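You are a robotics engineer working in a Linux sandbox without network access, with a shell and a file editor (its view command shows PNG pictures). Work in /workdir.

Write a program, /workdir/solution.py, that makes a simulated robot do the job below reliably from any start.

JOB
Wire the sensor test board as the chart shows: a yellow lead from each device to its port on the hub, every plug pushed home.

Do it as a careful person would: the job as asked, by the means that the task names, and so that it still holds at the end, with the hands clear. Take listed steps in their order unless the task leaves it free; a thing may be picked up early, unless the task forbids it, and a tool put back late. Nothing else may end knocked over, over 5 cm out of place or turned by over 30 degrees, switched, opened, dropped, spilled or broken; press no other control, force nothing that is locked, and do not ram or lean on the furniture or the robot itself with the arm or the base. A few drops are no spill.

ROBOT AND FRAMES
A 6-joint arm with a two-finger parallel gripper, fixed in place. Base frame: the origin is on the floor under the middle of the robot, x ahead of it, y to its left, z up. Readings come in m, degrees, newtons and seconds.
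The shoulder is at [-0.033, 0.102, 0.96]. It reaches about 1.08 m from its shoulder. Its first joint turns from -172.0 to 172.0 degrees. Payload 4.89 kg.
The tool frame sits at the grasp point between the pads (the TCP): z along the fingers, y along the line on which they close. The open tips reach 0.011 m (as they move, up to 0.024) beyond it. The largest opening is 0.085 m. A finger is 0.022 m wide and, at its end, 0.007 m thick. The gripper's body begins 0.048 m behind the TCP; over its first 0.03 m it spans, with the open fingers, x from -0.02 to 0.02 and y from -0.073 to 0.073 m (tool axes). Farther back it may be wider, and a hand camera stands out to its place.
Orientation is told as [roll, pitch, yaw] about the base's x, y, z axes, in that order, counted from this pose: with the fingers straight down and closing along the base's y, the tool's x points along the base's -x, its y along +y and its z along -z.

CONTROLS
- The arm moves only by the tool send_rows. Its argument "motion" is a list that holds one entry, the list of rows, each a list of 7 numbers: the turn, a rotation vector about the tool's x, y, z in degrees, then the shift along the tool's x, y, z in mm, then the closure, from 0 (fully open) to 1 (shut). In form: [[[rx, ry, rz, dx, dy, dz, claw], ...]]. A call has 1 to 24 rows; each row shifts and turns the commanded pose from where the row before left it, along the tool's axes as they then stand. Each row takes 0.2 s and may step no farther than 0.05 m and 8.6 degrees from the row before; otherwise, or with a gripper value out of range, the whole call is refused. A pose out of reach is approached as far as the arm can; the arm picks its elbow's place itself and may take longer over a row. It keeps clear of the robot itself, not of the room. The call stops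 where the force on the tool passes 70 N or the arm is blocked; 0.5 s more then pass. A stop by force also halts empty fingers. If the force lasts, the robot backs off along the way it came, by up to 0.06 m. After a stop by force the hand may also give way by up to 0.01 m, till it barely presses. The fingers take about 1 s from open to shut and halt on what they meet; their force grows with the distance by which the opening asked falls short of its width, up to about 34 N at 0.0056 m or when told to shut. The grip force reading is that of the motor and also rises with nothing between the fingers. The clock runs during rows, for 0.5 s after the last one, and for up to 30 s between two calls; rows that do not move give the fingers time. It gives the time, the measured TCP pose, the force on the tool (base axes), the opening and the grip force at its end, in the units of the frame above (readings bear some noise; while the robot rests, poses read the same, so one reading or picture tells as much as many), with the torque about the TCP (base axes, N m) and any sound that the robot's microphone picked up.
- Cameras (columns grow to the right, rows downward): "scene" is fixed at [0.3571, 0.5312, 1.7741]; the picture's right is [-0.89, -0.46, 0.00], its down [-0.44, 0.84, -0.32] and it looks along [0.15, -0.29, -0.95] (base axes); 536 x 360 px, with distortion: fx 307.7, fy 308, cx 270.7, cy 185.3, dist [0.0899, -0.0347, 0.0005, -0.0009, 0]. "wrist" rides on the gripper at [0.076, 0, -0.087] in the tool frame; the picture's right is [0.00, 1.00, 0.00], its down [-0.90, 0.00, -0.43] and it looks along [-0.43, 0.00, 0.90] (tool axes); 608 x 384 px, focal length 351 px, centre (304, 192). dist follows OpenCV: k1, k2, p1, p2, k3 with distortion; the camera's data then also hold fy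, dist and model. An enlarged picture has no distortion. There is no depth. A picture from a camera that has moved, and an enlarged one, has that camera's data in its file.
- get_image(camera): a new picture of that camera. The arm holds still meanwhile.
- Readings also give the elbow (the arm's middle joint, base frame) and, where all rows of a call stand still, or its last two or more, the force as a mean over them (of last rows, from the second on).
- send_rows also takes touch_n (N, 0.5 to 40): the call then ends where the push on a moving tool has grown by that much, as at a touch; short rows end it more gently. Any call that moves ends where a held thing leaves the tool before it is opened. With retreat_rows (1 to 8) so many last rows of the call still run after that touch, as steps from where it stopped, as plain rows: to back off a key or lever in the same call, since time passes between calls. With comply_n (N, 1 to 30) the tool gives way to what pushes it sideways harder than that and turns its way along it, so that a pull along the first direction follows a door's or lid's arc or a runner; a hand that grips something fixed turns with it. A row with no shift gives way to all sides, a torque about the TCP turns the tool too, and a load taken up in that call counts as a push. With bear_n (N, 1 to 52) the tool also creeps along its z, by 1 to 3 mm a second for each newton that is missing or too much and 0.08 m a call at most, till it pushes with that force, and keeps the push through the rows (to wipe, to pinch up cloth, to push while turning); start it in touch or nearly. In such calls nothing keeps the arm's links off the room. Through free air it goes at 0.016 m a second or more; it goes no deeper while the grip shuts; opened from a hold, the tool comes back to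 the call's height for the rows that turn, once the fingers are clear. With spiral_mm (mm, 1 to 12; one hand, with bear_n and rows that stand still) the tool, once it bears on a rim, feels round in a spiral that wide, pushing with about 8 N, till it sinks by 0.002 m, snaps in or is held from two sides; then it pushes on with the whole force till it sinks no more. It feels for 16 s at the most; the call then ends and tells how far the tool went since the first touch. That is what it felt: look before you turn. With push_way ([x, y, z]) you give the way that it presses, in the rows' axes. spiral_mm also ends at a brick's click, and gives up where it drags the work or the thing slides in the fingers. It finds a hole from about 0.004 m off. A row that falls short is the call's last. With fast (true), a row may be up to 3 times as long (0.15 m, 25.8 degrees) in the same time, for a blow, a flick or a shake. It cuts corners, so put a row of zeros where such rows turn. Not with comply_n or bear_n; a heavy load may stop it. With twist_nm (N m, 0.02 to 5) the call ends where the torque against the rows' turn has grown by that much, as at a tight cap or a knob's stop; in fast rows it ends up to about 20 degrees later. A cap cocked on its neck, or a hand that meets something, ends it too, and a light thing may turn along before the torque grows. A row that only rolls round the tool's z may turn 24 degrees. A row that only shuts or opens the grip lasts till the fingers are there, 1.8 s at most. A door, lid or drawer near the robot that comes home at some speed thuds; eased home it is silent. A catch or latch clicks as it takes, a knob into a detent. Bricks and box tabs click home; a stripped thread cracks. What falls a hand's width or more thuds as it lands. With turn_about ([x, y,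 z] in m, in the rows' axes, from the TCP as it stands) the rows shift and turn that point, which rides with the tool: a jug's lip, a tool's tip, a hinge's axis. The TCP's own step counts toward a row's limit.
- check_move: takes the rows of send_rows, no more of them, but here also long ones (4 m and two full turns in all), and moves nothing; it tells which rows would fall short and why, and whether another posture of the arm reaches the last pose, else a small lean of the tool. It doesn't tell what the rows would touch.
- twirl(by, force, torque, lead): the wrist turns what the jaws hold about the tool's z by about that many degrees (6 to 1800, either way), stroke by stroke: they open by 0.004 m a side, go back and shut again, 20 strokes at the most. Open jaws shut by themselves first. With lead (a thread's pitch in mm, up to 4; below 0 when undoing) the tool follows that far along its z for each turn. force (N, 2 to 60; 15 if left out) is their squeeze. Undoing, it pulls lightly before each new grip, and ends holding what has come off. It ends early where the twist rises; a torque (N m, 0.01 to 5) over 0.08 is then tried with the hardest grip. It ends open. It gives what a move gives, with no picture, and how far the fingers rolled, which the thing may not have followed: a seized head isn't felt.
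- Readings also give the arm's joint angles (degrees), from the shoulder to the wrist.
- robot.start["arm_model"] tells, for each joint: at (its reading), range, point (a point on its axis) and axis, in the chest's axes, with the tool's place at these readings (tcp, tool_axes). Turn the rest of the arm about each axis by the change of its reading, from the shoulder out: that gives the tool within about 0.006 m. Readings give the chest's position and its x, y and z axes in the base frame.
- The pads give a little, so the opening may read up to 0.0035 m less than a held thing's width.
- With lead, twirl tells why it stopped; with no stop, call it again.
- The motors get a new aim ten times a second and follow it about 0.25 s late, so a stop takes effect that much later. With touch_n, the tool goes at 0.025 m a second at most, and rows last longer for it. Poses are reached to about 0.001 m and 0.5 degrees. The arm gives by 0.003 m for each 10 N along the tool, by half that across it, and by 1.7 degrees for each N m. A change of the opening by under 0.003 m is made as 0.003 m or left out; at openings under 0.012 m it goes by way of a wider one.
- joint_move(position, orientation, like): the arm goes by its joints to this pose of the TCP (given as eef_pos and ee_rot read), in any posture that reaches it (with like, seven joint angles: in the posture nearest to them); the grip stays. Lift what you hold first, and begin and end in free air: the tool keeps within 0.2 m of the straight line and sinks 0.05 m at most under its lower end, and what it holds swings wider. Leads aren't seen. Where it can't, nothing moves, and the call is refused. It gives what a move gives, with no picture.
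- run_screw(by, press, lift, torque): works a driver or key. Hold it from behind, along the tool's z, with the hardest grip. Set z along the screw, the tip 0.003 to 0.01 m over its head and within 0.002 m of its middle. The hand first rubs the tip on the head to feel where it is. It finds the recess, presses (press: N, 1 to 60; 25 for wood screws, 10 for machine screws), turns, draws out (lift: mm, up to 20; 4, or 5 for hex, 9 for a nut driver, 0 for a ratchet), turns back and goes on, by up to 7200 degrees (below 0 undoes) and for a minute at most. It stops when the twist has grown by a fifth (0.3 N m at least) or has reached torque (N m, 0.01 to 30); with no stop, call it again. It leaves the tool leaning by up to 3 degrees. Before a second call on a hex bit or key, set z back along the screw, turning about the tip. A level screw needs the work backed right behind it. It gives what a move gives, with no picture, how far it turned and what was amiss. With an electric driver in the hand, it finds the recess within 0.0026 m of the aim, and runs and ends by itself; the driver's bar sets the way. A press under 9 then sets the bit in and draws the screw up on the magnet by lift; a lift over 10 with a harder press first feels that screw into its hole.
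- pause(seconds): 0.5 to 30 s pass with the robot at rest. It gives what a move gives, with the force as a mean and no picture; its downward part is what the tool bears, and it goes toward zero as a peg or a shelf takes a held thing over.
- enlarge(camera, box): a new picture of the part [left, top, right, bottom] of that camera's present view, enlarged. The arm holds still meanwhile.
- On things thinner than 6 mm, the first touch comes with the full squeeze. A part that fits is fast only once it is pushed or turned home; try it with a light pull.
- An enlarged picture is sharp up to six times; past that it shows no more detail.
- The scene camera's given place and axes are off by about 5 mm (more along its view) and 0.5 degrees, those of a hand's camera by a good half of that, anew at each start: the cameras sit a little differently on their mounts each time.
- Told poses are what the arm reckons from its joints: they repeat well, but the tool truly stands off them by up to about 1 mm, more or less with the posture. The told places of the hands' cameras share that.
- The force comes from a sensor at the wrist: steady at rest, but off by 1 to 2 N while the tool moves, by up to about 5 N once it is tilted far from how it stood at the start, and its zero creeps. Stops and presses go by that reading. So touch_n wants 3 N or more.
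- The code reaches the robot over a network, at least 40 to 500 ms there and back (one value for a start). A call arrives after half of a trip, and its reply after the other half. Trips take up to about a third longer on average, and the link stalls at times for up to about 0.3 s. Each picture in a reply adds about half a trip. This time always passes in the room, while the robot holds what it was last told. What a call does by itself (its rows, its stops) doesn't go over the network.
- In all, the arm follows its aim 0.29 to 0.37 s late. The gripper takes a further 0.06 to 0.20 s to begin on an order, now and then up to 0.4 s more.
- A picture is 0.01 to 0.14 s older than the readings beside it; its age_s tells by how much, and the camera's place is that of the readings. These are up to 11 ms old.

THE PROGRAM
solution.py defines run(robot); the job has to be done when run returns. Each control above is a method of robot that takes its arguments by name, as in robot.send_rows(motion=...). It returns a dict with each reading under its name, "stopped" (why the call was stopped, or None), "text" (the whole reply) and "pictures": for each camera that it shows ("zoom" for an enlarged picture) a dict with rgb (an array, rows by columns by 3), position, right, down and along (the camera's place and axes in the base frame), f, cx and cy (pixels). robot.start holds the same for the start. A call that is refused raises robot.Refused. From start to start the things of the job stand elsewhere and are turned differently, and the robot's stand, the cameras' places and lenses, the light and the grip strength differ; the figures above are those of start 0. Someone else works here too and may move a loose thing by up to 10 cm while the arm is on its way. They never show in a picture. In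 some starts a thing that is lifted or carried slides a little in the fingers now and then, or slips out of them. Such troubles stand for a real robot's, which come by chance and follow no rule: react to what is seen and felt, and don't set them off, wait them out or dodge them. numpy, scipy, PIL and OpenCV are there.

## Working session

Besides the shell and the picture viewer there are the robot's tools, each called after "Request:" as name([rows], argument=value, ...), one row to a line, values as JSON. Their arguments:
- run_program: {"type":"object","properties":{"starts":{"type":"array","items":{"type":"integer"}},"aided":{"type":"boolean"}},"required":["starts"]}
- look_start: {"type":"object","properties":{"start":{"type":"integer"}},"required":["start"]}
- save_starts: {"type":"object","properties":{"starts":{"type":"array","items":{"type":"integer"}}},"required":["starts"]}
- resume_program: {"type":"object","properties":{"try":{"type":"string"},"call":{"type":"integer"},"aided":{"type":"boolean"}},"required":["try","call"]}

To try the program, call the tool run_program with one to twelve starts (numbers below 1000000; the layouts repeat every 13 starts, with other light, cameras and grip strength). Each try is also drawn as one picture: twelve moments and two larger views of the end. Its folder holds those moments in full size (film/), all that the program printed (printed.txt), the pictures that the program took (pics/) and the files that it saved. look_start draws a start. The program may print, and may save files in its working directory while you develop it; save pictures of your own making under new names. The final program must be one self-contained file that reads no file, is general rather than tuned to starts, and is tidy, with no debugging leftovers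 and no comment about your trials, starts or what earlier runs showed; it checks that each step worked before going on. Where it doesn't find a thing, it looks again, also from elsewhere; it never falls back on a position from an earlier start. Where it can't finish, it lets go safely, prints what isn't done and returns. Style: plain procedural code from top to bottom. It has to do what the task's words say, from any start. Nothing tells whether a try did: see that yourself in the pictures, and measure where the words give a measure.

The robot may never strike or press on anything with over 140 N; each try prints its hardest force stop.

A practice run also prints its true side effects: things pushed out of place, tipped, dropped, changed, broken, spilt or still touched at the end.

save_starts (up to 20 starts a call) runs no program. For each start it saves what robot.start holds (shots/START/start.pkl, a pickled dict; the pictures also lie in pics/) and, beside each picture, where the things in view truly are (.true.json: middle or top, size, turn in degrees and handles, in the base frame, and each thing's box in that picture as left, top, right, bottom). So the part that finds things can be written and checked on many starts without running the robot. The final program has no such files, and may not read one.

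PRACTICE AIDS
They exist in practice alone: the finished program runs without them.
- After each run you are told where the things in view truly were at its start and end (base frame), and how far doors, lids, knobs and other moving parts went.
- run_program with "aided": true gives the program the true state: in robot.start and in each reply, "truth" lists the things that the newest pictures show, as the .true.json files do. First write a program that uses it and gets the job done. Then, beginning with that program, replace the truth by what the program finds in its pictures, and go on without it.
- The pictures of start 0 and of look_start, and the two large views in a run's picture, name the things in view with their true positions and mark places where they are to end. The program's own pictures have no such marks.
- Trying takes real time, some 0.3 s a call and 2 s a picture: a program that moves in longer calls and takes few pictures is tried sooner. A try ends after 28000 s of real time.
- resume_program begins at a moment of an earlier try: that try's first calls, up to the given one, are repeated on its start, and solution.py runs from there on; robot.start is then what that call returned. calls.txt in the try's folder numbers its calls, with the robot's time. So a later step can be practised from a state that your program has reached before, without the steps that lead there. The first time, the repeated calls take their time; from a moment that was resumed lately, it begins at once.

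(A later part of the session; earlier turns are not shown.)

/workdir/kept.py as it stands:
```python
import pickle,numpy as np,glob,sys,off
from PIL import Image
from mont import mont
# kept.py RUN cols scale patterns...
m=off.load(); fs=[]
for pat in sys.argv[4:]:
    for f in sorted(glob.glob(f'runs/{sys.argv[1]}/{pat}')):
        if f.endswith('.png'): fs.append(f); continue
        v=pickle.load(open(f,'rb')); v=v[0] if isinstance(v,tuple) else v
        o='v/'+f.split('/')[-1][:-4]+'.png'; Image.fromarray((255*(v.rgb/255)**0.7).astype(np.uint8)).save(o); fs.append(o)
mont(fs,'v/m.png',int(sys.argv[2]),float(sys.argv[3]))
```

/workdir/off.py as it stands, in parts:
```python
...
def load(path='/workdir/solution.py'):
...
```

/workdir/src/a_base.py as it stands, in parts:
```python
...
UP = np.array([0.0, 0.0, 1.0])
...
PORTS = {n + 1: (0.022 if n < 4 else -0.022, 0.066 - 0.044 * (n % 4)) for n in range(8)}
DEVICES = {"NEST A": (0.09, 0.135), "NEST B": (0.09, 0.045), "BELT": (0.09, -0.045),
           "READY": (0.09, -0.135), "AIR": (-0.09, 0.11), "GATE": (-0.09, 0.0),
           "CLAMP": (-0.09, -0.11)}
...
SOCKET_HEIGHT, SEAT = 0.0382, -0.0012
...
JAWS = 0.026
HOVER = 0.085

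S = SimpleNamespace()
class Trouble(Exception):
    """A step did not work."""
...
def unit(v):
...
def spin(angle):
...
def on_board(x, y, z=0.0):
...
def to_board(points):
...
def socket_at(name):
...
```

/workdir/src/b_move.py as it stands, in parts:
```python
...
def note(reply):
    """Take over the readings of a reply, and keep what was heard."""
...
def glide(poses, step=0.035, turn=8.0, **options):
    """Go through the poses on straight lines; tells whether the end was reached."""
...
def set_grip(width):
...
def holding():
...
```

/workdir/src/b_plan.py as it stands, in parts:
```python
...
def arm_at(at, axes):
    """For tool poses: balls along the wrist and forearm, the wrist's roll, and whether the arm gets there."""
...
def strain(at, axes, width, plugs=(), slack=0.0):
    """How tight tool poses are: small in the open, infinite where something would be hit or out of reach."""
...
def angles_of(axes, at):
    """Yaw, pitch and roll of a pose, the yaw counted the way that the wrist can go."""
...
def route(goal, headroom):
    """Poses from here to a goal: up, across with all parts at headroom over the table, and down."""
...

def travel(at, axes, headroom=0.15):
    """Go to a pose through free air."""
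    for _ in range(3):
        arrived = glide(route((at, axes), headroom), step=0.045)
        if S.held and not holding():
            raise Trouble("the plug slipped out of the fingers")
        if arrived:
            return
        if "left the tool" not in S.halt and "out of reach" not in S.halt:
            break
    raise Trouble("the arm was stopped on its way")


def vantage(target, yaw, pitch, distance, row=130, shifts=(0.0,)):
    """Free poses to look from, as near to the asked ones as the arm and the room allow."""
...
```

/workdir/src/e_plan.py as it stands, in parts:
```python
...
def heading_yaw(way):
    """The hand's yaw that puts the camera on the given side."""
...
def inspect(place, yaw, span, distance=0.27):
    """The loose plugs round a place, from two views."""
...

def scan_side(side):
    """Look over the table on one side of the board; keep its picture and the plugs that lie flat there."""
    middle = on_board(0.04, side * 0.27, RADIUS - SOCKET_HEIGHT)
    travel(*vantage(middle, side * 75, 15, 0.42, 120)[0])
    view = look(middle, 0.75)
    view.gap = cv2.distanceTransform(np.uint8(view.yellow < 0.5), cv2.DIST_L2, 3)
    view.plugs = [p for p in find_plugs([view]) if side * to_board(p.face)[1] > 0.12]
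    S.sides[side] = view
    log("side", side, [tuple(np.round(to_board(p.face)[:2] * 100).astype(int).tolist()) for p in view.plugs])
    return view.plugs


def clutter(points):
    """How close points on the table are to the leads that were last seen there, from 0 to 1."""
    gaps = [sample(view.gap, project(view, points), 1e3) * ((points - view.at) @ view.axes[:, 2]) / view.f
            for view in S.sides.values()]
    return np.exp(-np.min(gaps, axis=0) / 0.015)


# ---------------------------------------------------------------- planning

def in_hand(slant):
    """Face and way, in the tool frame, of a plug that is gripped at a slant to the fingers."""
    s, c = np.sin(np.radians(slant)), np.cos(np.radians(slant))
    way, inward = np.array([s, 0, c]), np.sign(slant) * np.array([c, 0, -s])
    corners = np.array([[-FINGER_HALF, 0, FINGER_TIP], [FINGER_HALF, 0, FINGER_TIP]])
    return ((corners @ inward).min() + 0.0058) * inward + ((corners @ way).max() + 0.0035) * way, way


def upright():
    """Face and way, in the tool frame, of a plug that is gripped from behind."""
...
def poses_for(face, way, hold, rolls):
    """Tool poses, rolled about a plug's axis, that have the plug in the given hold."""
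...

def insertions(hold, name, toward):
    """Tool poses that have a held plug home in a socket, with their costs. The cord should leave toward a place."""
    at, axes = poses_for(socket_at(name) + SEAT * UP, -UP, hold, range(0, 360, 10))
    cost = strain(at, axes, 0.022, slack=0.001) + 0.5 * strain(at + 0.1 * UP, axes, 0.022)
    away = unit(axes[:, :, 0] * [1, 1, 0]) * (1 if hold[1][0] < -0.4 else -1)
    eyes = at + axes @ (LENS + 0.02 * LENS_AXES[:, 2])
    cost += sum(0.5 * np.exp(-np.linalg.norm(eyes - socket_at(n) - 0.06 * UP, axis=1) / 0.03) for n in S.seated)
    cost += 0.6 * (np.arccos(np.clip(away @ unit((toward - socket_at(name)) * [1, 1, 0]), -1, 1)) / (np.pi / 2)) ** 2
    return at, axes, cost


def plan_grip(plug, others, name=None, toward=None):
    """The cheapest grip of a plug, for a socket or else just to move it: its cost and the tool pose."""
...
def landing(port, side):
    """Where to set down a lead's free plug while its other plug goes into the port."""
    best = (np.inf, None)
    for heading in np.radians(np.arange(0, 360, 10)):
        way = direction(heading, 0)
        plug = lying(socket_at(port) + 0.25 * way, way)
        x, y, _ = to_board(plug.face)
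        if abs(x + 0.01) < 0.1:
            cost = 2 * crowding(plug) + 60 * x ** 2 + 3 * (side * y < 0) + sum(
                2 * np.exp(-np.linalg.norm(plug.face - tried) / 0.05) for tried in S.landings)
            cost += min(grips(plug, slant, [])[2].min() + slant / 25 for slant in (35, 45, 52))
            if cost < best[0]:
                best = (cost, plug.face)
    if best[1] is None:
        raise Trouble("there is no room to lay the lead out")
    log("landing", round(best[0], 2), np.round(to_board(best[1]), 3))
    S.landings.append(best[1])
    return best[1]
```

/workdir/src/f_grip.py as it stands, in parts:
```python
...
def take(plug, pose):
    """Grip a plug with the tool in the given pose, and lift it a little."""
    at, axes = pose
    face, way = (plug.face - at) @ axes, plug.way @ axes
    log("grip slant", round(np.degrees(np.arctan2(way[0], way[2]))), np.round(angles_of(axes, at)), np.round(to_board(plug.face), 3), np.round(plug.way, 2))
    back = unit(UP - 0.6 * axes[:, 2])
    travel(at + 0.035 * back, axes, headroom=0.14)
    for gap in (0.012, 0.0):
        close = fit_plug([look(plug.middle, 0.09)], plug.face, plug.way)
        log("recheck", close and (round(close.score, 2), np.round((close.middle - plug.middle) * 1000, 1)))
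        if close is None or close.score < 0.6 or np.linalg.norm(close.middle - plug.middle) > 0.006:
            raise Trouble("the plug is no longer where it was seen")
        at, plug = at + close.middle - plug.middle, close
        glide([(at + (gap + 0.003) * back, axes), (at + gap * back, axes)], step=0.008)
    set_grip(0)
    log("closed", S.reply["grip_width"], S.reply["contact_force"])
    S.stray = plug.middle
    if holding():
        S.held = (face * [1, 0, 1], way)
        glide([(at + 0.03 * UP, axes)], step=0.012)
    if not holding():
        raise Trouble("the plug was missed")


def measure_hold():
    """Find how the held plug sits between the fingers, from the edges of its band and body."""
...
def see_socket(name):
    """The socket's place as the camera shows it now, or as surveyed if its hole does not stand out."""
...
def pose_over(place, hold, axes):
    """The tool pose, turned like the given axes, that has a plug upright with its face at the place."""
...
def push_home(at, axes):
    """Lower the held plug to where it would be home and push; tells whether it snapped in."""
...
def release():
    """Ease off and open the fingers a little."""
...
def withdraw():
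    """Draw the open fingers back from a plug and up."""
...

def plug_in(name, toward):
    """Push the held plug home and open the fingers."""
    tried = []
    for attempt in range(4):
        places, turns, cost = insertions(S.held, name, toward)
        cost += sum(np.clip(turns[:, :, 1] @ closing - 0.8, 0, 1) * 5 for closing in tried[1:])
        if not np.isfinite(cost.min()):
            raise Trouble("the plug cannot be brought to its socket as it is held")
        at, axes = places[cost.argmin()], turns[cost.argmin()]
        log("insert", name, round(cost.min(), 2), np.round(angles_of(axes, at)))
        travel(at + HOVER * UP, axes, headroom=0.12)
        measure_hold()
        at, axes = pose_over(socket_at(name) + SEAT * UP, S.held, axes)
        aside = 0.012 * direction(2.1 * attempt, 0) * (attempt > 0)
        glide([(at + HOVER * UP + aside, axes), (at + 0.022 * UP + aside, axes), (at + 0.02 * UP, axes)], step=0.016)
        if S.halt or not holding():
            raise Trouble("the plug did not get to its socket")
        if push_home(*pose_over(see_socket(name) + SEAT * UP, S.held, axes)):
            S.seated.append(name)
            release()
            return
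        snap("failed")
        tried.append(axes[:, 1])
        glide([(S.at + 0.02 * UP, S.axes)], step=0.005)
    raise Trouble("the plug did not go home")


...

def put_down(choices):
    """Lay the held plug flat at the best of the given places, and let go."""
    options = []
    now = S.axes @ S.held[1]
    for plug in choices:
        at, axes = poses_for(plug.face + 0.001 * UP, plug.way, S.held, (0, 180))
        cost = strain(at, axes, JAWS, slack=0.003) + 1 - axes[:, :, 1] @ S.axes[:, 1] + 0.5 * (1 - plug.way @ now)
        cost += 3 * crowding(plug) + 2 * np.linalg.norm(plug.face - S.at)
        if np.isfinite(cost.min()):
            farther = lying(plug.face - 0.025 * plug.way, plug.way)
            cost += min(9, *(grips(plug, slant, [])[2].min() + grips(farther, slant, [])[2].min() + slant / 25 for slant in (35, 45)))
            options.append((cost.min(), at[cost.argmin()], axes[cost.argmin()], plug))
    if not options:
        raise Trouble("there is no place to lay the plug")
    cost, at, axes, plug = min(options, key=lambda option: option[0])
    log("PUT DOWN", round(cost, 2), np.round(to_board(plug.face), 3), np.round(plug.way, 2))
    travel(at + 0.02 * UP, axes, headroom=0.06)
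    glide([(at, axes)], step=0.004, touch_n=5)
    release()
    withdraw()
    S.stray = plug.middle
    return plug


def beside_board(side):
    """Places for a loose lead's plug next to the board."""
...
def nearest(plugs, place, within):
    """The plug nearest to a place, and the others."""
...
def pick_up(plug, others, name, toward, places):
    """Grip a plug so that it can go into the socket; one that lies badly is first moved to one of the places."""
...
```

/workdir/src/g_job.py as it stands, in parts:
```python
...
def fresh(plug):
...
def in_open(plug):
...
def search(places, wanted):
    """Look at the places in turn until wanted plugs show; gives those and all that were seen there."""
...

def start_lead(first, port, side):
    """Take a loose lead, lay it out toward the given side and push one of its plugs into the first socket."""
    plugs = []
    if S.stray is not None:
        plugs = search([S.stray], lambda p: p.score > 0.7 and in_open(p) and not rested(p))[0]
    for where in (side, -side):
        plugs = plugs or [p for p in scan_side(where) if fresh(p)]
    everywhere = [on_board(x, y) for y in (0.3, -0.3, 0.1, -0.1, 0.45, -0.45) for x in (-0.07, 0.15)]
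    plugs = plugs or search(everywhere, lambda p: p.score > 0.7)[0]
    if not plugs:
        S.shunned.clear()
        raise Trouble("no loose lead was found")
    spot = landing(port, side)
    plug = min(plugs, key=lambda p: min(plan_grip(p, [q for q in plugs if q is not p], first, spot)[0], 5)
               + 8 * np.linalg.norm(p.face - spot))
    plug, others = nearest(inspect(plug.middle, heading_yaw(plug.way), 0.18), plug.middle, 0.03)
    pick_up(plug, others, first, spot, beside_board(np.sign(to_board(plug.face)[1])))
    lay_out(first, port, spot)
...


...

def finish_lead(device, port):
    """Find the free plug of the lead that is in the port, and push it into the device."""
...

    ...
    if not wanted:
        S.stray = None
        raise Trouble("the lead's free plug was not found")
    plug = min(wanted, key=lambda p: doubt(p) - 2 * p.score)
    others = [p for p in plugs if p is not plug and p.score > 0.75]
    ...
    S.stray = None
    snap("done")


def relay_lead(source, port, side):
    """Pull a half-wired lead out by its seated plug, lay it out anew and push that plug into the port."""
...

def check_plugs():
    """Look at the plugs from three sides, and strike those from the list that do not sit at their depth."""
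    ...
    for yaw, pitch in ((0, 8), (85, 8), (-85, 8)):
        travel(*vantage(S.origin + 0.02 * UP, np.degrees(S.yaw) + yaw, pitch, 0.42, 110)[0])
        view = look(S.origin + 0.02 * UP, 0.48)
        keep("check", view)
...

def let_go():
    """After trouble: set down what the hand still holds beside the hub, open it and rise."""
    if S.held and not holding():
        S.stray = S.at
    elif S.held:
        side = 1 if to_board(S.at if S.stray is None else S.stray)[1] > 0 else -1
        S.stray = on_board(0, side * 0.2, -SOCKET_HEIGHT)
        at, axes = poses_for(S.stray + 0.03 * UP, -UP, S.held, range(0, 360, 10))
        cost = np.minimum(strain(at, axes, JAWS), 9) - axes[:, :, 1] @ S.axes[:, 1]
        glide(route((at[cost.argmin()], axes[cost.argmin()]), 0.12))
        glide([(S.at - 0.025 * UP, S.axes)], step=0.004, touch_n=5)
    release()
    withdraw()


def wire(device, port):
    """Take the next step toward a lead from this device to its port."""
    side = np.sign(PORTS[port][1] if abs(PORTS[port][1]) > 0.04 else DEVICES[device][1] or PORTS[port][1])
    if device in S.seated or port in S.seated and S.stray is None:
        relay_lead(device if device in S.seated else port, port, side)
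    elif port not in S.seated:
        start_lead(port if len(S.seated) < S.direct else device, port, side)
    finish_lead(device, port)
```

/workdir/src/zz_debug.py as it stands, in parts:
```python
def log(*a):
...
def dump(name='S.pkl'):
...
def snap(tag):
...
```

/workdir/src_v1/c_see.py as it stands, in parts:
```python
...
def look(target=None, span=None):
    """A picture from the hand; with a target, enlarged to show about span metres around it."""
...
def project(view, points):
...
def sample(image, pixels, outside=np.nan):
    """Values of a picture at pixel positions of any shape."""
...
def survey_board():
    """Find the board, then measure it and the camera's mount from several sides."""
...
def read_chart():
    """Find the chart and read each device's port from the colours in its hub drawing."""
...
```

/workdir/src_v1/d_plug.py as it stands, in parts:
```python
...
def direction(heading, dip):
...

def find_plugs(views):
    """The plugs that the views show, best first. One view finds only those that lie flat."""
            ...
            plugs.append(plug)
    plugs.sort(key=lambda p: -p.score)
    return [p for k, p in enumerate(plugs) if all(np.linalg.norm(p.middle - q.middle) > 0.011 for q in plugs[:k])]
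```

View /workdir/v/m.png

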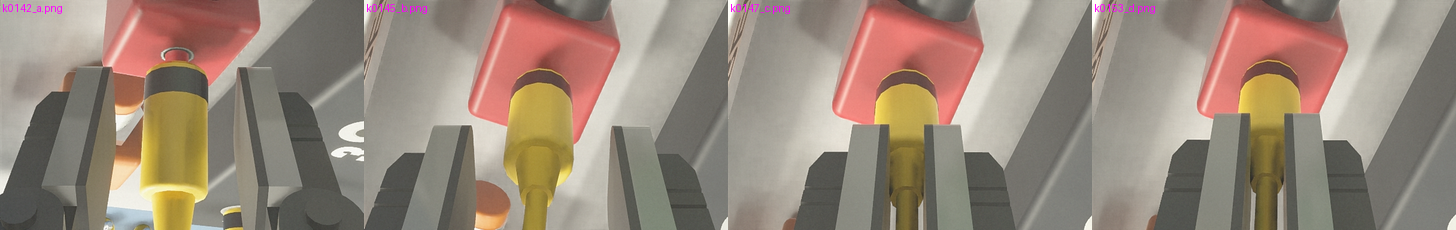

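```bash
cd /workdir; python3 - <<'E'
def sub(s,a,b,new):
    return s[:s.index(a)]+new+s[s.index(b):]
p='src/e_plan.py'; s=open(p).read()
s=sub(s,'def scan_side(','# ---------------------------------------------------------------- planning','''def scan_side(side):
    """Look over the table on one side of the board; keep the pictures and the plugs that lie flat there."""
    travel(*vantage(on_board(0.05, side * 0.26, -SOCKET_HEIGHT), side * 80, 15, 0.42, 125)[0])
    views = [look(on_board(x, side * 0.26, -SOCKET_HEIGHT), 0.44) for x in (-0.05, 0.17)]
    plugs = []
    for view in views:
        view.gap = cv2.distanceTransform(np.uint8(view.yellow < 0.5), cv2.DIST_L2, 3)
        plugs += [p for p in find_plugs([view]) if side * to_board(p.face)[1] > 0.135 and p.score > 0.65]
    plugs = distinct(plugs)
    S.sides[side] = (views, plugs)
    log("side", side, [(*np.round(to_board(p.face)[:2] * 100).astype(int).tolist(), round(p.score, 2)) for p in plugs])
    return plugs


def rested(plug):
    """Whether the plug still lies as it did before the present lead was taken."""
    return any(np.linalg.norm(plug.middle - p.middle) < 0.008 and plug.way @ p.way > 0.9
               for _, plugs in S.sides.values() for p in plugs)


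def clutter(points):
    """How close points on the table are to the leads that were last seen there, from 0 to 1."""
    gaps = [sample(view.gap, project(view, points), 1e3) * np.linalg.norm(points - view.at, axis=-1) / view.f
            for views, _ in S.sides.values() for view in views]
    return np.exp(-np.min(gaps, axis=0) / 0.015)


''')
s=s.replace('''    away = unit(axes[:, :, 0] * [1, 1, 0]) * (1 if hold[1][0] < -0.4 else -1)
''','''    away = cord_side(hold, axes)
''').replace('''def insertions(''','''def cord_side(hold, axes):
    """The level direction in which the cord leaves the hand while its plug points down."""
    return unit(axes[..., 0] * [1, 1, 0]) * (1 if hold[1][0] < -0.4 else -1)


def insertions(''')
s=s.replace("if abs(x + 0.01) < 0.1:","if abs(x - 0.01) < 0.09:")
open(p,'w').write(s)

p='src/d_plug.py'; s=open(p).read()
s=s.replace('''    plugs.sort(key=lambda p: -p.score)
    return [p for k, p in enumerate(plugs) if all(np.linalg.norm(p.middle - q.middle) > 0.011 for q in plugs[:k])]
''','''    return distinct(plugs)
''').replace('''def find_plugs(''','''def distinct(plugs):
    """The plugs without their doubles, best first."""
    plugs = sorted(plugs, key=lambda p: -p.score)
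    return [p for k, p in enumerate(plugs) if all(np.linalg.norm(p.middle - q.middle) > 0.011 for q in plugs[:k])]


def find_plugs(''')
open(p,'w').write(s)

p='src/b_plan.py'; s=open(p).read()
s=s.replace('''def travel(at, axes, headroom=0.15):''','''def travel(at, axes, headroom=0.15):''').replace("headroom), step=0.045)","headroom), step=0.03 if S.held else 0.045)")
open(p,'w').write(s)

p='src/f_grip.py'; s=open(p).read()
s=s.replace('''log("closed", S.reply["grip_width"], S.reply["contact_force"])''','''log("closed", S.reply["grip_width"], S.reply["grip_force"], S.reply["contact_force"])''')
s=sub(s,'def plug_in(','def put_down(','''def grip_from_behind(name, rise=0.0):
    """Bring the open fingers upright over a plug that stands in this socket, and shut them."""
    at, axes = pose_over(socket_at(name) + (SEAT + rise) * UP, upright(), S.axes)
    glide([(at + 0.003 * UP, axes), (at, axes)], step=0.01, turn=5.0)
    set_grip(0)
    log("regrip", S.reply["grip_width"], S.reply["contact_force"])


def press_shoulder(name):
    """Let a half-inserted plug find its own line, and push on its shoulder; tells whether it snapped in."""
    release()
    grip_from_behind(name, 0.027)
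    S.heard = ""
    glide([(S.at - 0.02 * UP, S.axes)], step=0.002, touch_n=28)
    log("SHOULDER", S.heard, np.round(S.at[2] - S.origin[2], 4))
    if "snap" in S.heard:
        return True
    release()
    grip_from_behind(name, 0.005)
    if not holding():
        raise Trouble("the plug fell out of its socket")
    S.held = upright()
    return False


def plug_in(name, toward):
    """Push the held plug home and open the fingers. Further tries come in from the side, to brush cords away."""
    tried = []
    for attempt in range(9):
        places, turns, cost = insertions(S.held, name, toward)
        cost += sum(np.clip(turns[:, :, 1] @ closing - 0.7, 0, 1) * 4 for closing in tried)
        if not np.isfinite(cost.min()):
            raise Trouble("the plug cannot be brought to its socket as it is held")
        at, axes = places[cost.argmin()], turns[cost.argmin()]
        log("insert", name, round(cost.min(), 2), np.round(angles_of(axes, at)))
        travel(at + HOVER * UP, axes, headroom=0.12)
        measure_hold()
        at, axes = pose_over(socket_at(name) + SEAT * UP, S.held, axes)
        shifts = 0.016 * direction(2.4 * np.arange(attempt, attempt + 8), 0)
        free = np.isfinite(strain(at + 0.014 * UP + shifts, np.array([axes] * 8), 0.016))
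        aside = shifts[free.argmax()] * (attempt > 0 and free.any())
        low = (0.014 if attempt else 0.025) * UP
        glide([(at + HOVER * UP + aside, axes), (at + low + 0.003 * UP + aside, axes), (at + low + aside, axes)], step=0.016)
        if S.halt or not holding():
            raise Trouble("the plug did not get to its socket")
        at, axes = pose_over(see_socket(name) + SEAT * UP, S.held, axes)
        if push_home(at, axes) or attempt % 3 == 1 and S.at[2] - at[2] < 0.0065 and press_shoulder(name):
            S.seated.append(name)
            release()
            return
        snap("failed")
        tried.append(axes[:, 1])
        glide([(S.at + 0.02 * UP, S.axes)], step=0.005)
    raise Trouble("the plug did not go home")


def pull_out(name):
    """With the fingers open round a seated plug or just above it: grip it from behind and pull it out."""
    grip_from_behind(name)
    if not holding() or S.reply["grip_width"] > 0.0155:
        raise Trouble("the seated plug was not gripped cleanly")
    S.heard, others_popped = "", S.popped
    glide([(S.at + 0.018 * UP, S.axes)], step=0.003, touch_n=35)
    log("pulled", S.heard, S.halt[:40])
    if "pop" not in S.heard and S.halt:
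        raise Trouble("the plug did not come out")
    S.seated.remove(name)
    S.held, S.popped = upright(), others_popped


def lift_lead():
    """Raise the held plug until its lead hangs clear of the others; where it catches, pull from another side."""
    for k in range(8):
        clear = glide([(np.array([*S.at[:2], S.table + 0.45]), S.axes)], step=0.005, touch_n=6)
        if not holding():
            raise Trouble("the plug slipped out of the fingers")
        if clear or "out of reach" in S.halt:
            return
        aside = S.at + 0.06 * direction(2.4 * k, 0)
        glide([(np.array([*aside[:2], max(S.at[2] - 0.05, S.table + 0.15)]), S.axes)], step=0.01)
    raise Trouble("the lead is caught")


def lay_out(name, port, spot):
    """Lift the whole lead and trail its free plug over the spot, in line with the port, on the way to a socket."""
    at, axes, cost = insertions(S.held, name, spot)
    inward = unit((socket_at(port) - spot) * [1, 1, 0])
    over = at - socket_at(name) + spot - 0.05 * cord_side(S.held, axes) - (0.02 if name == port else 0.06) * inward
    path = [over + 0.32 * UP, over + 0.25 * UP, over + 0.08 * inward + 0.225 * UP]
    k = (cost + 10 * sum(~arm_at(places, axes)[2] for places in path)).argmin()
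    over_board = to_board(S.at)[1] * np.sign(to_board(spot)[1]) < 0.15
    travel(path[0][k], axes[k], headroom=0.42 if over_board else 0.34)
    note(S.robot.pause(seconds=1.5))
    glide([(places[k], axes[k]) for places in path[1:]] + [(at[k] + HOVER * UP, axes[k])], step=0.02)
    S.stray = spot
    if not holding():
        raise Trouble("the plug slipped out of the fingers")


''')
open(p,'w').write(s)

p='src/g_job.py'; s=open(p).read()
s=sub(s,'def start_lead(','def finish_lead(','''def take_lead(first, port, side):
    """Grip a loose lead by a plug; gives the spot for its other plug."""
    plugs = []
    if S.stray is not None:
        plugs = search([S.stray], lambda p: p.score > 0.7 and in_open(p) and not rested(p))[0]
    for where in (side, -side):
        plugs = plugs or [p for p in scan_side(where) if fresh(p)]
    everywhere = [on_board(x, y) for y in (0.3, -0.3, 0.1, -0.1, 0.42, -0.42) for x in (-0.07, 0.15)]
    plugs = plugs or search(everywhere, lambda p: p.score > 0.72)[0]
    if not plugs:
        S.shunned.clear()
        raise Trouble("no loose lead was found")
    spot = landing(port, side)
    plug = min(plugs, key=lambda p: min(plan_grip(p, [q for q in plugs if q is not p], first, spot)[0], 5)
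               + 8 * np.linalg.norm(p.face - spot))
    plug, others = nearest(inspect(plug.middle, heading_yaw(plug.way), 0.18), plug.middle, 0.03)
    pick_up(plug, others, first, spot, beside_board(np.sign(to_board(plug.face)[1])))
    if not in_open(plug):
        lift_lead()
    return spot


def take_back(name):
    """Pull a half-wired lead out by the plug in this socket, and lift it clear of the others."""
    at, axes = poses_for(socket_at(name) + SEAT * UP, -UP, upright(), range(0, 360, 10))
    heading = spin(S.yaw) @ direction(np.pi / 2 + 1.1 * S.setbacks, 0)
    k = (strain(at, axes, JAWS) + strain(at + 0.3 * UP, axes, JAWS).clip(0, 2) + 3 * (axes[:, :, 1] @ heading) ** 2).argmin()
    travel(at[k] + HOVER * UP, axes[k], headroom=0.14)
    if not glide([(at[k] + 0.003 * UP, axes[k])], step=0.005, touch_n=10):
        raise Trouble("the fingers did not get down to the seated plug")
    pull_out(name)
    lift_lead()


''')
s=sub(s,'def relay_lead(','def check_plugs(','')
s=s.replace("np.degrees(S.yaw) + yaw, pitch, 0.42, 110)","np.degrees(S.yaw) + yaw, pitch, 0.44, 135)").replace("look(S.origin + 0.02 * UP, 0.48)","look(S.origin + 0.02 * UP, 0.52)")
s=s.replace('''    S.stray = None
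    snap("done")
''','''    snap("done")
''')
s=s[:s.index('def let_go(')]+'''def let_go():
    """After trouble: set down what the hand still holds beside the hub, open it and rise."""
    if S.held and S.reply["grip_width"] < 0.0015:
        S.stray = S.at
    elif S.held:
        side = 1 if to_board(S.at if S.stray is None else S.stray)[1] > 0 else -1
        S.stray = on_board(0, side * 0.2, -SOCKET_HEIGHT)
        at, axes = poses_for(S.stray + 0.03 * UP, -UP, S.held, range(0, 360, 10))
        cost = np.minimum(strain(at, axes, JAWS), 9) - axes[:, :, 1] @ S.axes[:, 1]
        glide(route((at[cost.argmin()], axes[cost.argmin()]), 0.12), step=0.025)
        glide([(S.at - 0.025 * UP, S.axes)], step=0.004, touch_n=5)
    release()
    withdraw()


def wire(device, port):
    """Bring the lead of a device on from where it stands: first into the port, then into the device."""
    side = np.sign(PORTS[port][1] if abs(PORTS[port][1]) > 0.04 else DEVICES[device][1] or PORTS[port][1])
    if port not in S.seated or S.stray is None:
        first = port
        if device in S.seated or port in S.seated:
            spot = landing(port, side)
            take_back(device if device in S.seated else port)
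        else:
            # Among other leads only an upright hand keeps clear, so the grip is changed in the device's socket.
            first = port if len(S.seated) < 6 else device
            spot = take_lead(first, port, side)
        lay_out(first, port, spot)
        plug_in(first, spot)
        if first != port:
            pull_out(first)
            plug_in(port, spot)
        withdraw()
    finish_lead(device, port)


def connect(device, port):
    """Wire one device, with fresh tries after trouble."""
    S.landings, S.shunned, S.stray = [], [], None
    for S.setbacks in range(TRIES):
        log("=====", device)
        dump(f"S{S.reply['time_s']:04.0f}.pkl")
        try:
            return wire(device, port)
        except Trouble as trouble:
            log("TROUBLE", trouble)
            snap("trouble")
            let_go()
        if S.popped:
            check_plugs()
        if S.setbacks % 4 == 3 and port in S.seated:
            S.stray = None
    raise Trouble("too many tries at the lead of " + device)


'''
open(p,'w').write(s)
E
sed -i 's/^HOVER = 0.085/HOVER = 0.085\nTRIES = 6/' src/a_base.py
cat > src/z_main.py <<'E'
def run(robot):
    S.robot, S.chest, S.focal = robot, np.array(robot.start["chest position"]), robot.start["pictures"]["wrist"]["f"]
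    S.table, S.origin, S.chart = S.chest[2] - 0.22, None, None
    S.mount, S.balance = np.zeros(6), np.ones(3)
    S.claw, S.held, S.heard, S.popped = 0.0, None, "", False
    S.seated, S.sides, S.stray = [], {}, None
    note(robot.start)
    S.aim = (S.at, S.axes)
    pairs = {}
    try:
        survey_board()
        pairs = read_chart()
        log("board", np.round(S.origin, 3), round(np.degrees(S.yaw)), pairs)
        set_grip(JAWS)
        scan_side(-1)
        order = sorted(pairs, key=lambda d: (-abs(PORTS[pairs[d]][1]), PORTS[pairs[d]][1] * DEVICES[d][1] > 0 and abs(DEVICES[d][1]) > 0.1, -PORTS[pairs[d]][1], -PORTS[pairs[d]][0]))
        for _ in range(14):
            todo = [device for device in order if device not in S.seated or pairs[device] not in S.seated]
            if not todo:
                break
            begun = [device for device in todo if device in S.seated or pairs[device] in S.seated]
            device = (begun or todo)[0]
            connect(device, pairs[device])
            if S.popped or len(todo) == 1:
                check_plugs()
    except Trouble as trouble:
        print("Stopped:", trouble)
        let_go()
    for device in DEVICES:
        if device not in S.seated or pairs[device] not in S.seated:
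            print("Not done: the lead of", device)
    log("SEATED", len(S.seated))


E
cat > sm.py <<'E'
import sys,glob,re,os
# brief summary of runs
for d in sorted(glob.glob(f'/workdir/runs/{sys.argv[1]}_start*')):
    if not os.path.exists(d+'/log.txt'): continue
    out=[]; last=''
    for l in open(d+'/log.txt'):
        l=l.strip(); t=l.split(']')[0][1:]; b=l.split('] ',1)[-1]
        if b.startswith('board'): out.append(b[:32])
        elif b.startswith('====='): out.append('\n '+t+' '+b[6:]+':')
        elif b.startswith('grip slant'):
            n=[float(x) for x in re.findall(r'-?\d+\.?\d*',b)]
            import math
            out.append('g%d(%d,%d h%d d%d)'%(n[0],round(n[4]*100),round(n[5]*100),math.degrees(math.atan2(n[8],n[7])),math.degrees(math.asin(-n[9]))))
        elif b.startswith('closed'):
            n=[float(x) for x in re.findall(r'-?\d+\.?\d*',b)]
            if not 0.013<n[0]<0.0146 or max(map(abs,n[2:]))>7: out.append(b)
            gf=n[1]
        elif b.startswith('insert'): out.append('>'+re.match(r'insert (.*?) \d+\.\d+ \[',b).group(1))
        elif b.startswith('hold'):
            n=[float(x) for x in re.findall(r'-?\d+\.?\d*',b)]
            if abs(n[0])>3 or abs(n[2])>6 or min(-n[3],n[4])<0.3: out.append(t+':'+b)
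        elif b.startswith('HEARD pop'): pop=True; last='pop'; out.append('pop')
        elif b.startswith('pulled pop'): out.pop() if out[-1]=='pop' else 0
        elif b.startswith('pushed 31') or re.match(r'TROUBLE|STOPPED|SPIRAL|SHOULDER|PUT|HEARD|route|pulled|NOTE',b): out.append(t+':'+b[:75])
        elif b.startswith('SEATED'): out.append('\n '+t+' '+b+' grip %s'%gf)
    print(os.path.basename(d),*out)
E
python3 build.py z_main.py; python3 -c "import off; off.load()"
```

```text
(no output)
```

Request:
run_program(starts=[2,3,4,5], aided=true)

```text
start 2: the program ran to its end; ended at 1192 s after 664 calls; force stops 0; side effects: none; picture: runs/022_start2/film.png
truly, at the start (base frame, m): yellow lead middle [0.496, 0.655, 0.743]; yellow plug middle [0.494, 0.554, 0.747], turned 17.0 degrees; yellow plug middle [0.533, 0.561, 0.747], turned -179.0 degrees; yellow lead middle [0.611, 0.664, 0.743]; yellow plug middle [0.599, 0.563, 0.747], turned 11.0 degrees; yellow plug middle [0.639, 0.567, 0.747], turned 176.0 degrees; yellow lead middle [0.678, 0.658, 0.743]; yellow plug middle [0.68, 0.556, 0.747], turned 19.0 degrees; yellow plug middle [0.719, 0.565, 0.747], turned -177.0 degrees; yellow lead middle [0.771, 0.649, 0.743]; yellow plug middle [0.754, 0.549, 0.747], turned 8.0 degrees; yellow plug middle [0.794, 0.55, 0.747], turned 173.0 degrees; yellow lead middle [0.494, -0.042, 0.743]; yellow plug middle [0.525, 0.055, 0.747], turned -21.0 degrees; yellow plug middle [0.561, 0.036, 0.747], turned 137.0 degrees; yellow lead middle [0.639, -0.025, 0.743]
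truly, at the end (base frame, m): yellow lead middle [0.617, 0.312, 0.807]; yellow plug middle [0.695, 0.265, 0.792], turned -114.0 degrees; yellow plug middle [0.627, 0.376, 0.792], turned -65.0 degrees; yellow lead middle [0.624, 0.328, 0.815]; yellow plug middle [0.583, 0.376, 0.792], turned -99.0 degrees; yellow plug middle [0.695, 0.355, 0.792], turned 23.0 degrees; yellow lead middle [0.563, 0.403, 0.805]; yellow plug middle [0.583, 0.332, 0.792], turned -119.0 degrees; yellow plug middle [0.516, 0.42, 0.792], turned -158.0 degrees; yellow lead middle [0.652, 0.369, 0.85]; yellow plug middle [0.627, 0.288, 0.792], turned -143.0 degrees; yellow plug middle [0.695, 0.445, 0.792], turned -56.0 degrees; yellow lead middle [0.54, 0.226, 0.809]; yellow plug middle [0.516, 0.309, 0.793], turned 3.0 degrees; yellow plug middle [0.583, 0.244, 0.792], turned -61.0 degrees; yellow lead middle [0.542, 0.29, 0.818]

start 3: the program ran to its end; ended at 1448 s after 838 calls; force stops 0; side effects: none; picture: runs/022_start3/film.png
truly, at the start (base frame, m): yellow lead middle [0.513, 0.546, 0.743]; yellow plug middle [0.545, 0.45, 0.747], turned 36.0 degrees; yellow plug middle [0.58, 0.469, 0.747], turned -160.0 degrees; yellow lead middle [0.653, 0.593, 0.743]; yellow plug middle [0.657, 0.491, 0.747], turned 20.0 degrees; yellow plug middle [0.696, 0.5, 0.747], turned -176.0 degrees; yellow lead middle [0.76, 0.541, 0.743]; yellow plug middle [0.743, 0.44, 0.747], turned 8.0 degrees; yellow plug middle [0.783, 0.441, 0.747], turned 173.0 degrees; yellow lead middle [0.877, 0.563, 0.743]; yellow plug middle [0.88, 0.461, 0.747], turned 20.0 degrees; yellow plug middle [0.919, 0.47, 0.747], turned -176.0 degrees; yellow lead middle [0.649, -0.154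, 0.743]; yellow plug middle [0.624, -0.055, 0.747], turned 12.0 degrees; yellow plug middle [0.664, -0.053, 0.747], turned 169.0 degrees; yellow lead middle [0.709, -0.16, 0.743]
truly, at the end (base frame, m): yellow lead middle [0.674, 0.228, 0.817]; yellow plug middle [0.745, 0.165, 0.792], turned -115.0 degrees; yellow plug middle [0.677, 0.276, 0.792], turned -69.0 degrees; yellow lead middle [0.677, 0.22, 0.824]; yellow plug middle [0.633, 0.276, 0.793], turned -107.0 degrees; yellow plug middle [0.745, 0.255, 0.792], turned 11.0 degrees; yellow lead middle [0.614, 0.303, 0.806]; yellow plug middle [0.633, 0.232, 0.792], turned -119.0 degrees; yellow plug middle [0.565, 0.32, 0.792], turned -152.0 degrees; yellow lead middle [0.719, 0.146, 0.819]; yellow plug middle [0.745, 0.075, 0.792], turned 171.0 degrees; yellow plug middle [0.633, 0.188, 0.792], turned 138.0 degrees; yellow lead middle [0.64, 0.211, 0.811]; yellow plug middle [0.633, 0.145, 0.793], turned -59.0 degrees; yellow plug middle [0.565, 0.211, 0.793], turned 168.0 degrees; yellow lead middle [0.598, 0.177, 0.817]

start 4: the program ran to its end; ended at 888 s after 477 calls; force stops 0; side effects: none; picture: runs/022_start4/film.png
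truly, at the start (base frame, m): yellow lead middle [0.362, 0.682, 0.743]; yellow plug middle [0.39, 0.585, 0.747], turned 34.0 degrees; yellow plug middle [0.426, 0.603, 0.747], turned -162.0 degrees; yellow lead middle [0.508, 0.677, 0.743]; yellow plug middle [0.506, 0.575, 0.747], turned 17.0 degrees; yellow plug middle [0.545, 0.582, 0.747], turned -179.0 degrees; yellow lead middle [0.653, 0.686, 0.743]; yellow plug middle [0.601, 0.598, 0.747], turned -14.0 degrees; yellow plug middle [0.638, 0.585, 0.747], turned 149.0 degrees; yellow lead middle [0.718, 0.692, 0.743]; yellow plug middle [0.7, 0.592, 0.747], turned 9.0 degrees; yellow plug middle [0.74, 0.593, 0.747], turned 174.0 degrees; yellow lead middle [0.43, -0.062, 0.743]; yellow plug middle [0.435, 0.04, 0.747], turned -6.0 degrees; yellow plug middle [0.474, 0.03, 0.747], turned 152.0 degrees; yellow lead middle [0.601, -0.052, 0.743]
truly, at the end (base frame, m): yellow lead middle [0.522, 0.327, 0.816]; yellow plug middle [0.595, 0.265, 0.792], turned -113.0 degrees; yellow plug middle [0.527, 0.376, 0.792], turned -70.0 degrees; yellow lead middle [0.54, 0.401, 0.836]; yellow plug middle [0.483, 0.377, 0.792], turned -104.0 degrees; yellow plug middle [0.595, 0.355, 0.792], turned 40.0 degrees; yellow lead middle [0.456, 0.394, 0.801]; yellow plug middle [0.483, 0.333, 0.793], turned -133.0 degrees; yellow plug middle [0.415, 0.42, 0.792], turned -151.0 degrees; yellow lead middle [0.523, 0.388, 0.848]; yellow plug middle [0.527, 0.288, 0.792], turned -68.0 degrees; yellow plug middle [0.595, 0.445, 0.792], turned 117.0 degrees; yellow lead middle [0.5, 0.243, 0.815]; yellow plug middle [0.415, 0.201, 0.792], turned 130.0 degrees; yellow plug middle [0.527, 0.332, 0.792], turned -101.0 degrees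; yellow lead middle [0.502, 0.285, 0.82]

start 5: the program ran to its end; ended at 963 s after 481 calls; force stops 0; side effects: none; picture: runs/022_start5/film.png
truly, at the start (base frame, m): yellow lead middle [0.529, 0.626, 0.743]; yellow plug middle [0.493, 0.531, 0.747], turned -2.0 degrees; yellow plug middle [0.533, 0.525, 0.747], turned 162.0 degrees; yellow lead middle [0.617, 0.649, 0.743]; yellow plug middle [0.597, 0.546, 0.747], turned 21.0 degrees; yellow plug middle [0.626, 0.554, 0.747], turned 26.0 degrees; yellow lead middle [0.7, 0.598, 0.743]; yellow plug middle [0.688, 0.498, 0.747], turned 84.0 degrees; yellow plug middle [0.727, 0.499, 0.747], turned 158.0 degrees; yellow lead middle [0.792, 0.586, 0.743]; yellow plug middle [0.827, 0.491, 0.747], turned 38.0 degrees; yellow plug middle [0.861, 0.512, 0.747], turned -158.0 degrees; yellow lead middle [0.625, -0.099, 0.744]; yellow plug middle [0.553, -0.028, 0.747], turned 36.0 degrees; yellow plug middle [0.585, -0.004, 0.747], turned -1.0 degrees; yellow lead middle [0.653, -0.081, 0.744]
truly, at the end (base frame, m): yellow lead middle [0.689, 0.265, 0.826]; yellow plug middle [0.695, 0.215, 0.792], turned -112.0 degrees; yellow plug middle [0.627, 0.326, 0.792], turned -81.0 degrees; yellow lead middle [0.658, 0.36, 0.803]; yellow plug middle [0.583, 0.326, 0.793], turned -145.0 degrees; yellow plug middle [0.695, 0.305, 0.792], turned 28.0 degrees; yellow lead middle [0.578, 0.359, 0.848]; yellow plug middle [0.583, 0.282, 0.792], turned -122.0 degrees; yellow plug middle [0.515, 0.37, 0.792], turned -96.0 degrees; yellow lead middle [0.685, 0.289, 0.82]; yellow plug middle [0.627, 0.238, 0.792], turned 87.0 degrees; yellow plug middle [0.695, 0.395, 0.792], turned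 -97.0 degrees; yellow lead middle [0.554, 0.181, 0.801]; yellow plug middle [0.516, 0.259, 0.793], turned 16.0 degrees; yellow plug middle [0.583, 0.194, 0.792], turned -59.0 degrees; yellow lead middle [0.557, 0.23, 0.802]
```

```bash
cd /workdir; python3 sm.py 022
```

```text
022_start2 board [0.605 0.311 0.779] 0 {'BE 
 36 BELT: g35(-7,24 h-79 d0) >1 g35(-12,28 h140 d0) >BELT 
 132 NEST B: g45(0,24 h-85 d0) >5 g40(-5,33 h87 d0) >NEST B 
 224 GATE: g35(-4,-26 h61 d0) >8 g30(-12,-28 h-143 d5) >GATE 
 321 CLAMP: g35(0,-22 h96 d0) >CLAMP >2 g25(-3,-25 h-87 d26) >CLAMP 
 430 AIR: g52(8,23 h-77 d0) >AIR >6 g45(-2,28 h89 d0) >AIR 
 538 NEST A: g90(15,22 h-88 d0) 561:PUT DOWN 2.42 [ 0.03   0.22  -0.031] [ 0.42 -0.91  0.  ] g52(2,22 h-96 d0) >NEST A 619:SPIRAL [-1.4  0.   1. ] stopped in row 3: it sank and bears again, or is h 624:pushed 31 [-0.7  0.8 -2.3] >NEST A 635:hold [-5.7 -1.  -2. ] [-0.92  0.65  0.57] 646:pushed 31 [ 0.2 -0.8  2.2] 656:SHOULDER snap 0.0555 >3 678:pushed 31 [-0.7 -0.8  0.2] >3 695:pushed 31 [ 0.3  0.5 -0.6] 704:SHOULDER  0.0568 >3 746:TROUBLE no plug is where one was expected 
 751 NEST A: 766:TROUBLE the lead's free plug was not found 
 772 NEST A: >3 823:hold [ 9.3  1.  -4. ] [-0.48  0.81 -0.01] g45(8,21 h116 d18) >NEST A 
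 875 READY: g30(16,-24 h98 d0) >READY >7 945:pushed 31 [-0.3 -1.5 -0.6] >7 962:pushed 31 [-0.7 -0.8  2.1] 970:SHOULDER  0.0573 >7 983:hold [  7.8   0.  -14. ] [-0.59  0.77  0.78] 995:pushed 31 [ 5.9 -0.7 -0.4] >7 1001:hold [-6. -1. -8.] [-1.   -0.05  1.1 ] 1013:pushed 31 [ 0.4 -1.9 -8.3] >7 1025:hold [-4.  0. 10.] [-0.16  0.46  0.52] 1036:pushed 31 [ 0.2 -0.6 -6.6] 1045:SHOULDER  0.0391 1051:TROUBLE the plug fell out of its socket 
 1056 READY: g40(3,-23 h-75 d8) >READY >7 g52(3,-20 h-158 d5) closed 0.014 32.0 [-0.6, 2.3, 9.3] >READY 1168:SPIRAL [-0.2 -4.  -2. ] stopped in row 3: it sank and bears again, or is h  
 1192 SEATED 14 grip 32.0
022_start3 board [0.655 0.21  0.778] 0 {'BE 
 33 BELT: g35(-7,25 h-60 d0) >1 g35(-11,28 h139 d0) >BELT 
 124 NEST B: g35(0,27 h-76 d0) >5 g30(-7,34 h96 d0) >NEST B 
 208 GATE: g35(-3,-25 h92 d0) >8 g35(-4,-31 h-118 d0) >GATE 
 296 CLAMP: g35(5,-26 h83 d0) >CLAMP >2 g45(-3,-23 h-86 d6) >CLAMP 410:SPIRAL [-1.   0.3  3. ] 
 417 AIR: g52(9,22 h-88 d0) >AIR 472:SPIRAL [-9.7  0.3  0.7] stopped in row 3: it sank and bears again, or is h 476:pushed 31 [-9.1  0.6 -1.4] >AIR 481:hold [-2.7 -1.  24. ] [-0.93  0.83 -0.11] 493:SPIRAL [0.4 3.3 2.9] stopped in row 3: it sank and bears again, or is h sna >6 g45(-1,26 h87 d0) >AIR 
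 550 NEST A: g105(23,24 h-76 d0) 572:PUT DOWN 2.39 [ 0.08   0.26  -0.031] [ 0.42 -0.91  0.  ] g90(7,26 h-98 d0) 595:PUT DOWN 2.27 [-0.02   0.17  -0.027] [-0. -1.  0.] 601:STOPPED stopped in row 6: the force on the tool changed by as much as was a g35(-2,17 h-108 d0) >NEST A >3 653:hold [ 5.5  2.  24. ] [-0.8   0.33 -0.12] 665:pushed 31 [ 2.4 -3.3 -9.1] >3 670:hold [-2.2  0.   0. ] [-0.11  0.02 -0.06] 680:pushed 31 [ 1.3  0.4 -6.3] 689:SHOULDER  0.0336 694:TROUBLE the plug fell out of its socket 
 699 NEST A: g30(12,-28 h87 d0) >NEST A >3 g35(-7,21 h137 d5) >NEST A 
 823 READY: g60(8,10 h41 d33) 896:TROUBLE the plug is no longer where it was seen 
 900 READY: g60(8,10 h41 d32) 971:TROUBLE the plug is no longer where it was seen 
 976 READY: g60(8,10 h41 d32) 1050:TROUBLE the plug is no longer where it was seen 
 1054 READY: g60(8,10 h41 d33) 1129:TROUBLE the plug is no longer where it was seen 
 1134 READY: g60(8,10 h41 d32) 1204:TROUBLE the plug is no longer where it was seen 
 1208 READY: g-60(8,10 h41 d33) 1289:PUT DOWN 3.56 [-0.02   0.17  -0.027] [ 0.77 -0.64  0.  ] 1297:STOPPED stopped in row 6: the force on the tool changed by as much as was a g52(-1,18 h5 d-1) closed 0.0139 34.2 [-0.3, 9.8, -1.7] >READY >7 g52(-1,-20 h-68 d2) >READY 
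 1448 SEATED 14 grip 34.3
022_start4 board [0.504 0.309 0.779] 0 {'BE 
 38 BELT: g35(-7,28 h-62 d0) >1 g35(-11,28 h141 d0) >BELT 
 144 NEST B: g35(0,25 h-80 d0) >5 g40(-5,34 h88 d0) >NEST B 
 243 GATE: g35(4,-26 h108 d0) >8 g40(13,-29 h-39 d0) >GATE 
 348 CLAMP: g35(-3,-27 h76 d0) >CLAMP >2 410:hold [-1.5  0.   0. ] [-0.26  0.99  0.13] g40(-5,-22 h-128 d8) >CLAMP 
 466 AIR: g90(9,28 h-109 d0) 488:PUT DOWN 2.37 [-0.02   0.17  -0.027] [-0. -1.  0.] g30(-2,17 h-91 d-2) >AIR >6 g52(0,25 h86 d0) >AIR 600:SPIRAL [ 1.1  0.4 -1.5] stopped in row 3: it sank and bears again, or is h  
 605 NEST A: g90(20,27 h-88 d0) 631:PUT DOWN 2.4 [ 0.08   0.26  -0.031] [ 0.42 -0.91  0.  ] g52(8,26 h-92 d0) >NEST A >3 g40(0,21 h70 d15) >NEST A 
 754 READY: g30(12,-24 h111 d0) >READY >7 g45(9,-24 h-45 d0) >READY 
 887 SEATED 14 grip 41.5
022_start5 board [0.605 0.261 0.778] 0 {'BE 
 40 BELT: g40(-8,25 h-98 d0) >1 g30(-7,30 h130 d0) >BELT 
 149 NEST B: g52(-1,27 h-94 d0) >5 199:SPIRAL [ 1.  -0.3  0.8] stopped in row 3: it sank and bears again, or is h  g35(-7,31 h111 d0) >NEST B 
 250 GATE: g35(-3,-25 h122 d0) >8 g30(1,-33 h-96 d4) >GATE 
 365 CLAMP: g30(5,-21 h67 d0) >CLAMP >2 429:hold [-4.  0. -2.] [-0.79  0.99  0.13] 444:SPIRAL [1.2 3.7 3.7] stopped in row 3: it sank and bears again, or is h sna g40(-3,-23 h-81 d8) >CLAMP 
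 491 AIR: g52(8,22 h-86 d0) >AIR 532:hold [ 1.5 -1.  10. ] [-0.88  0.68  0.41] 545:SPIRAL [-2.5 -1.8  1.3] stopped in row 3: it sank and bears again, or is h 550:pushed 31 [-1.7 -1.9 -2.9] >AIR 557:hold [-5.7 -1.   4. ] [-0.83  0.85  0.29] 569:pushed 31 [ 0.2 -0.6  3.6] 580:SHOULDER snap 0.054 >6 g40(-2,24 h124 d0) >AIR 
 648 NEST A: g35(23,22 h-58 d0) >NEST A 710:pulled  stopped in row 7: the held thing left th 710:TROUBLE the plug did not come out 
 717 NEST A: >3 766:hold [-3.5 -1.  -4. ] [-0.38  0.34  0.02] g25(1,16 h117 d29) >NEST A 808:hold [5. 1. 8.] [-1.22  1.03  0.42] 
 824 READY: g30(13,-23 h85 d0) >READY >7 g40(0,-28 h-83 d0) >READY 
 963 SEATED 14 grip 37.7
```

```bash
cd /workdir; sed -n '/^\[62[0-9]/,/^\[72[0-9]/p' runs/022_start3/log.txt | cut -c1-200 | head -50; python3 kept.py 022_start3 4 0.62 'k063*hold*' 'k065*' 'k067*' 's0665*' 's069*' 's089*'
```

```text
(no output)
```

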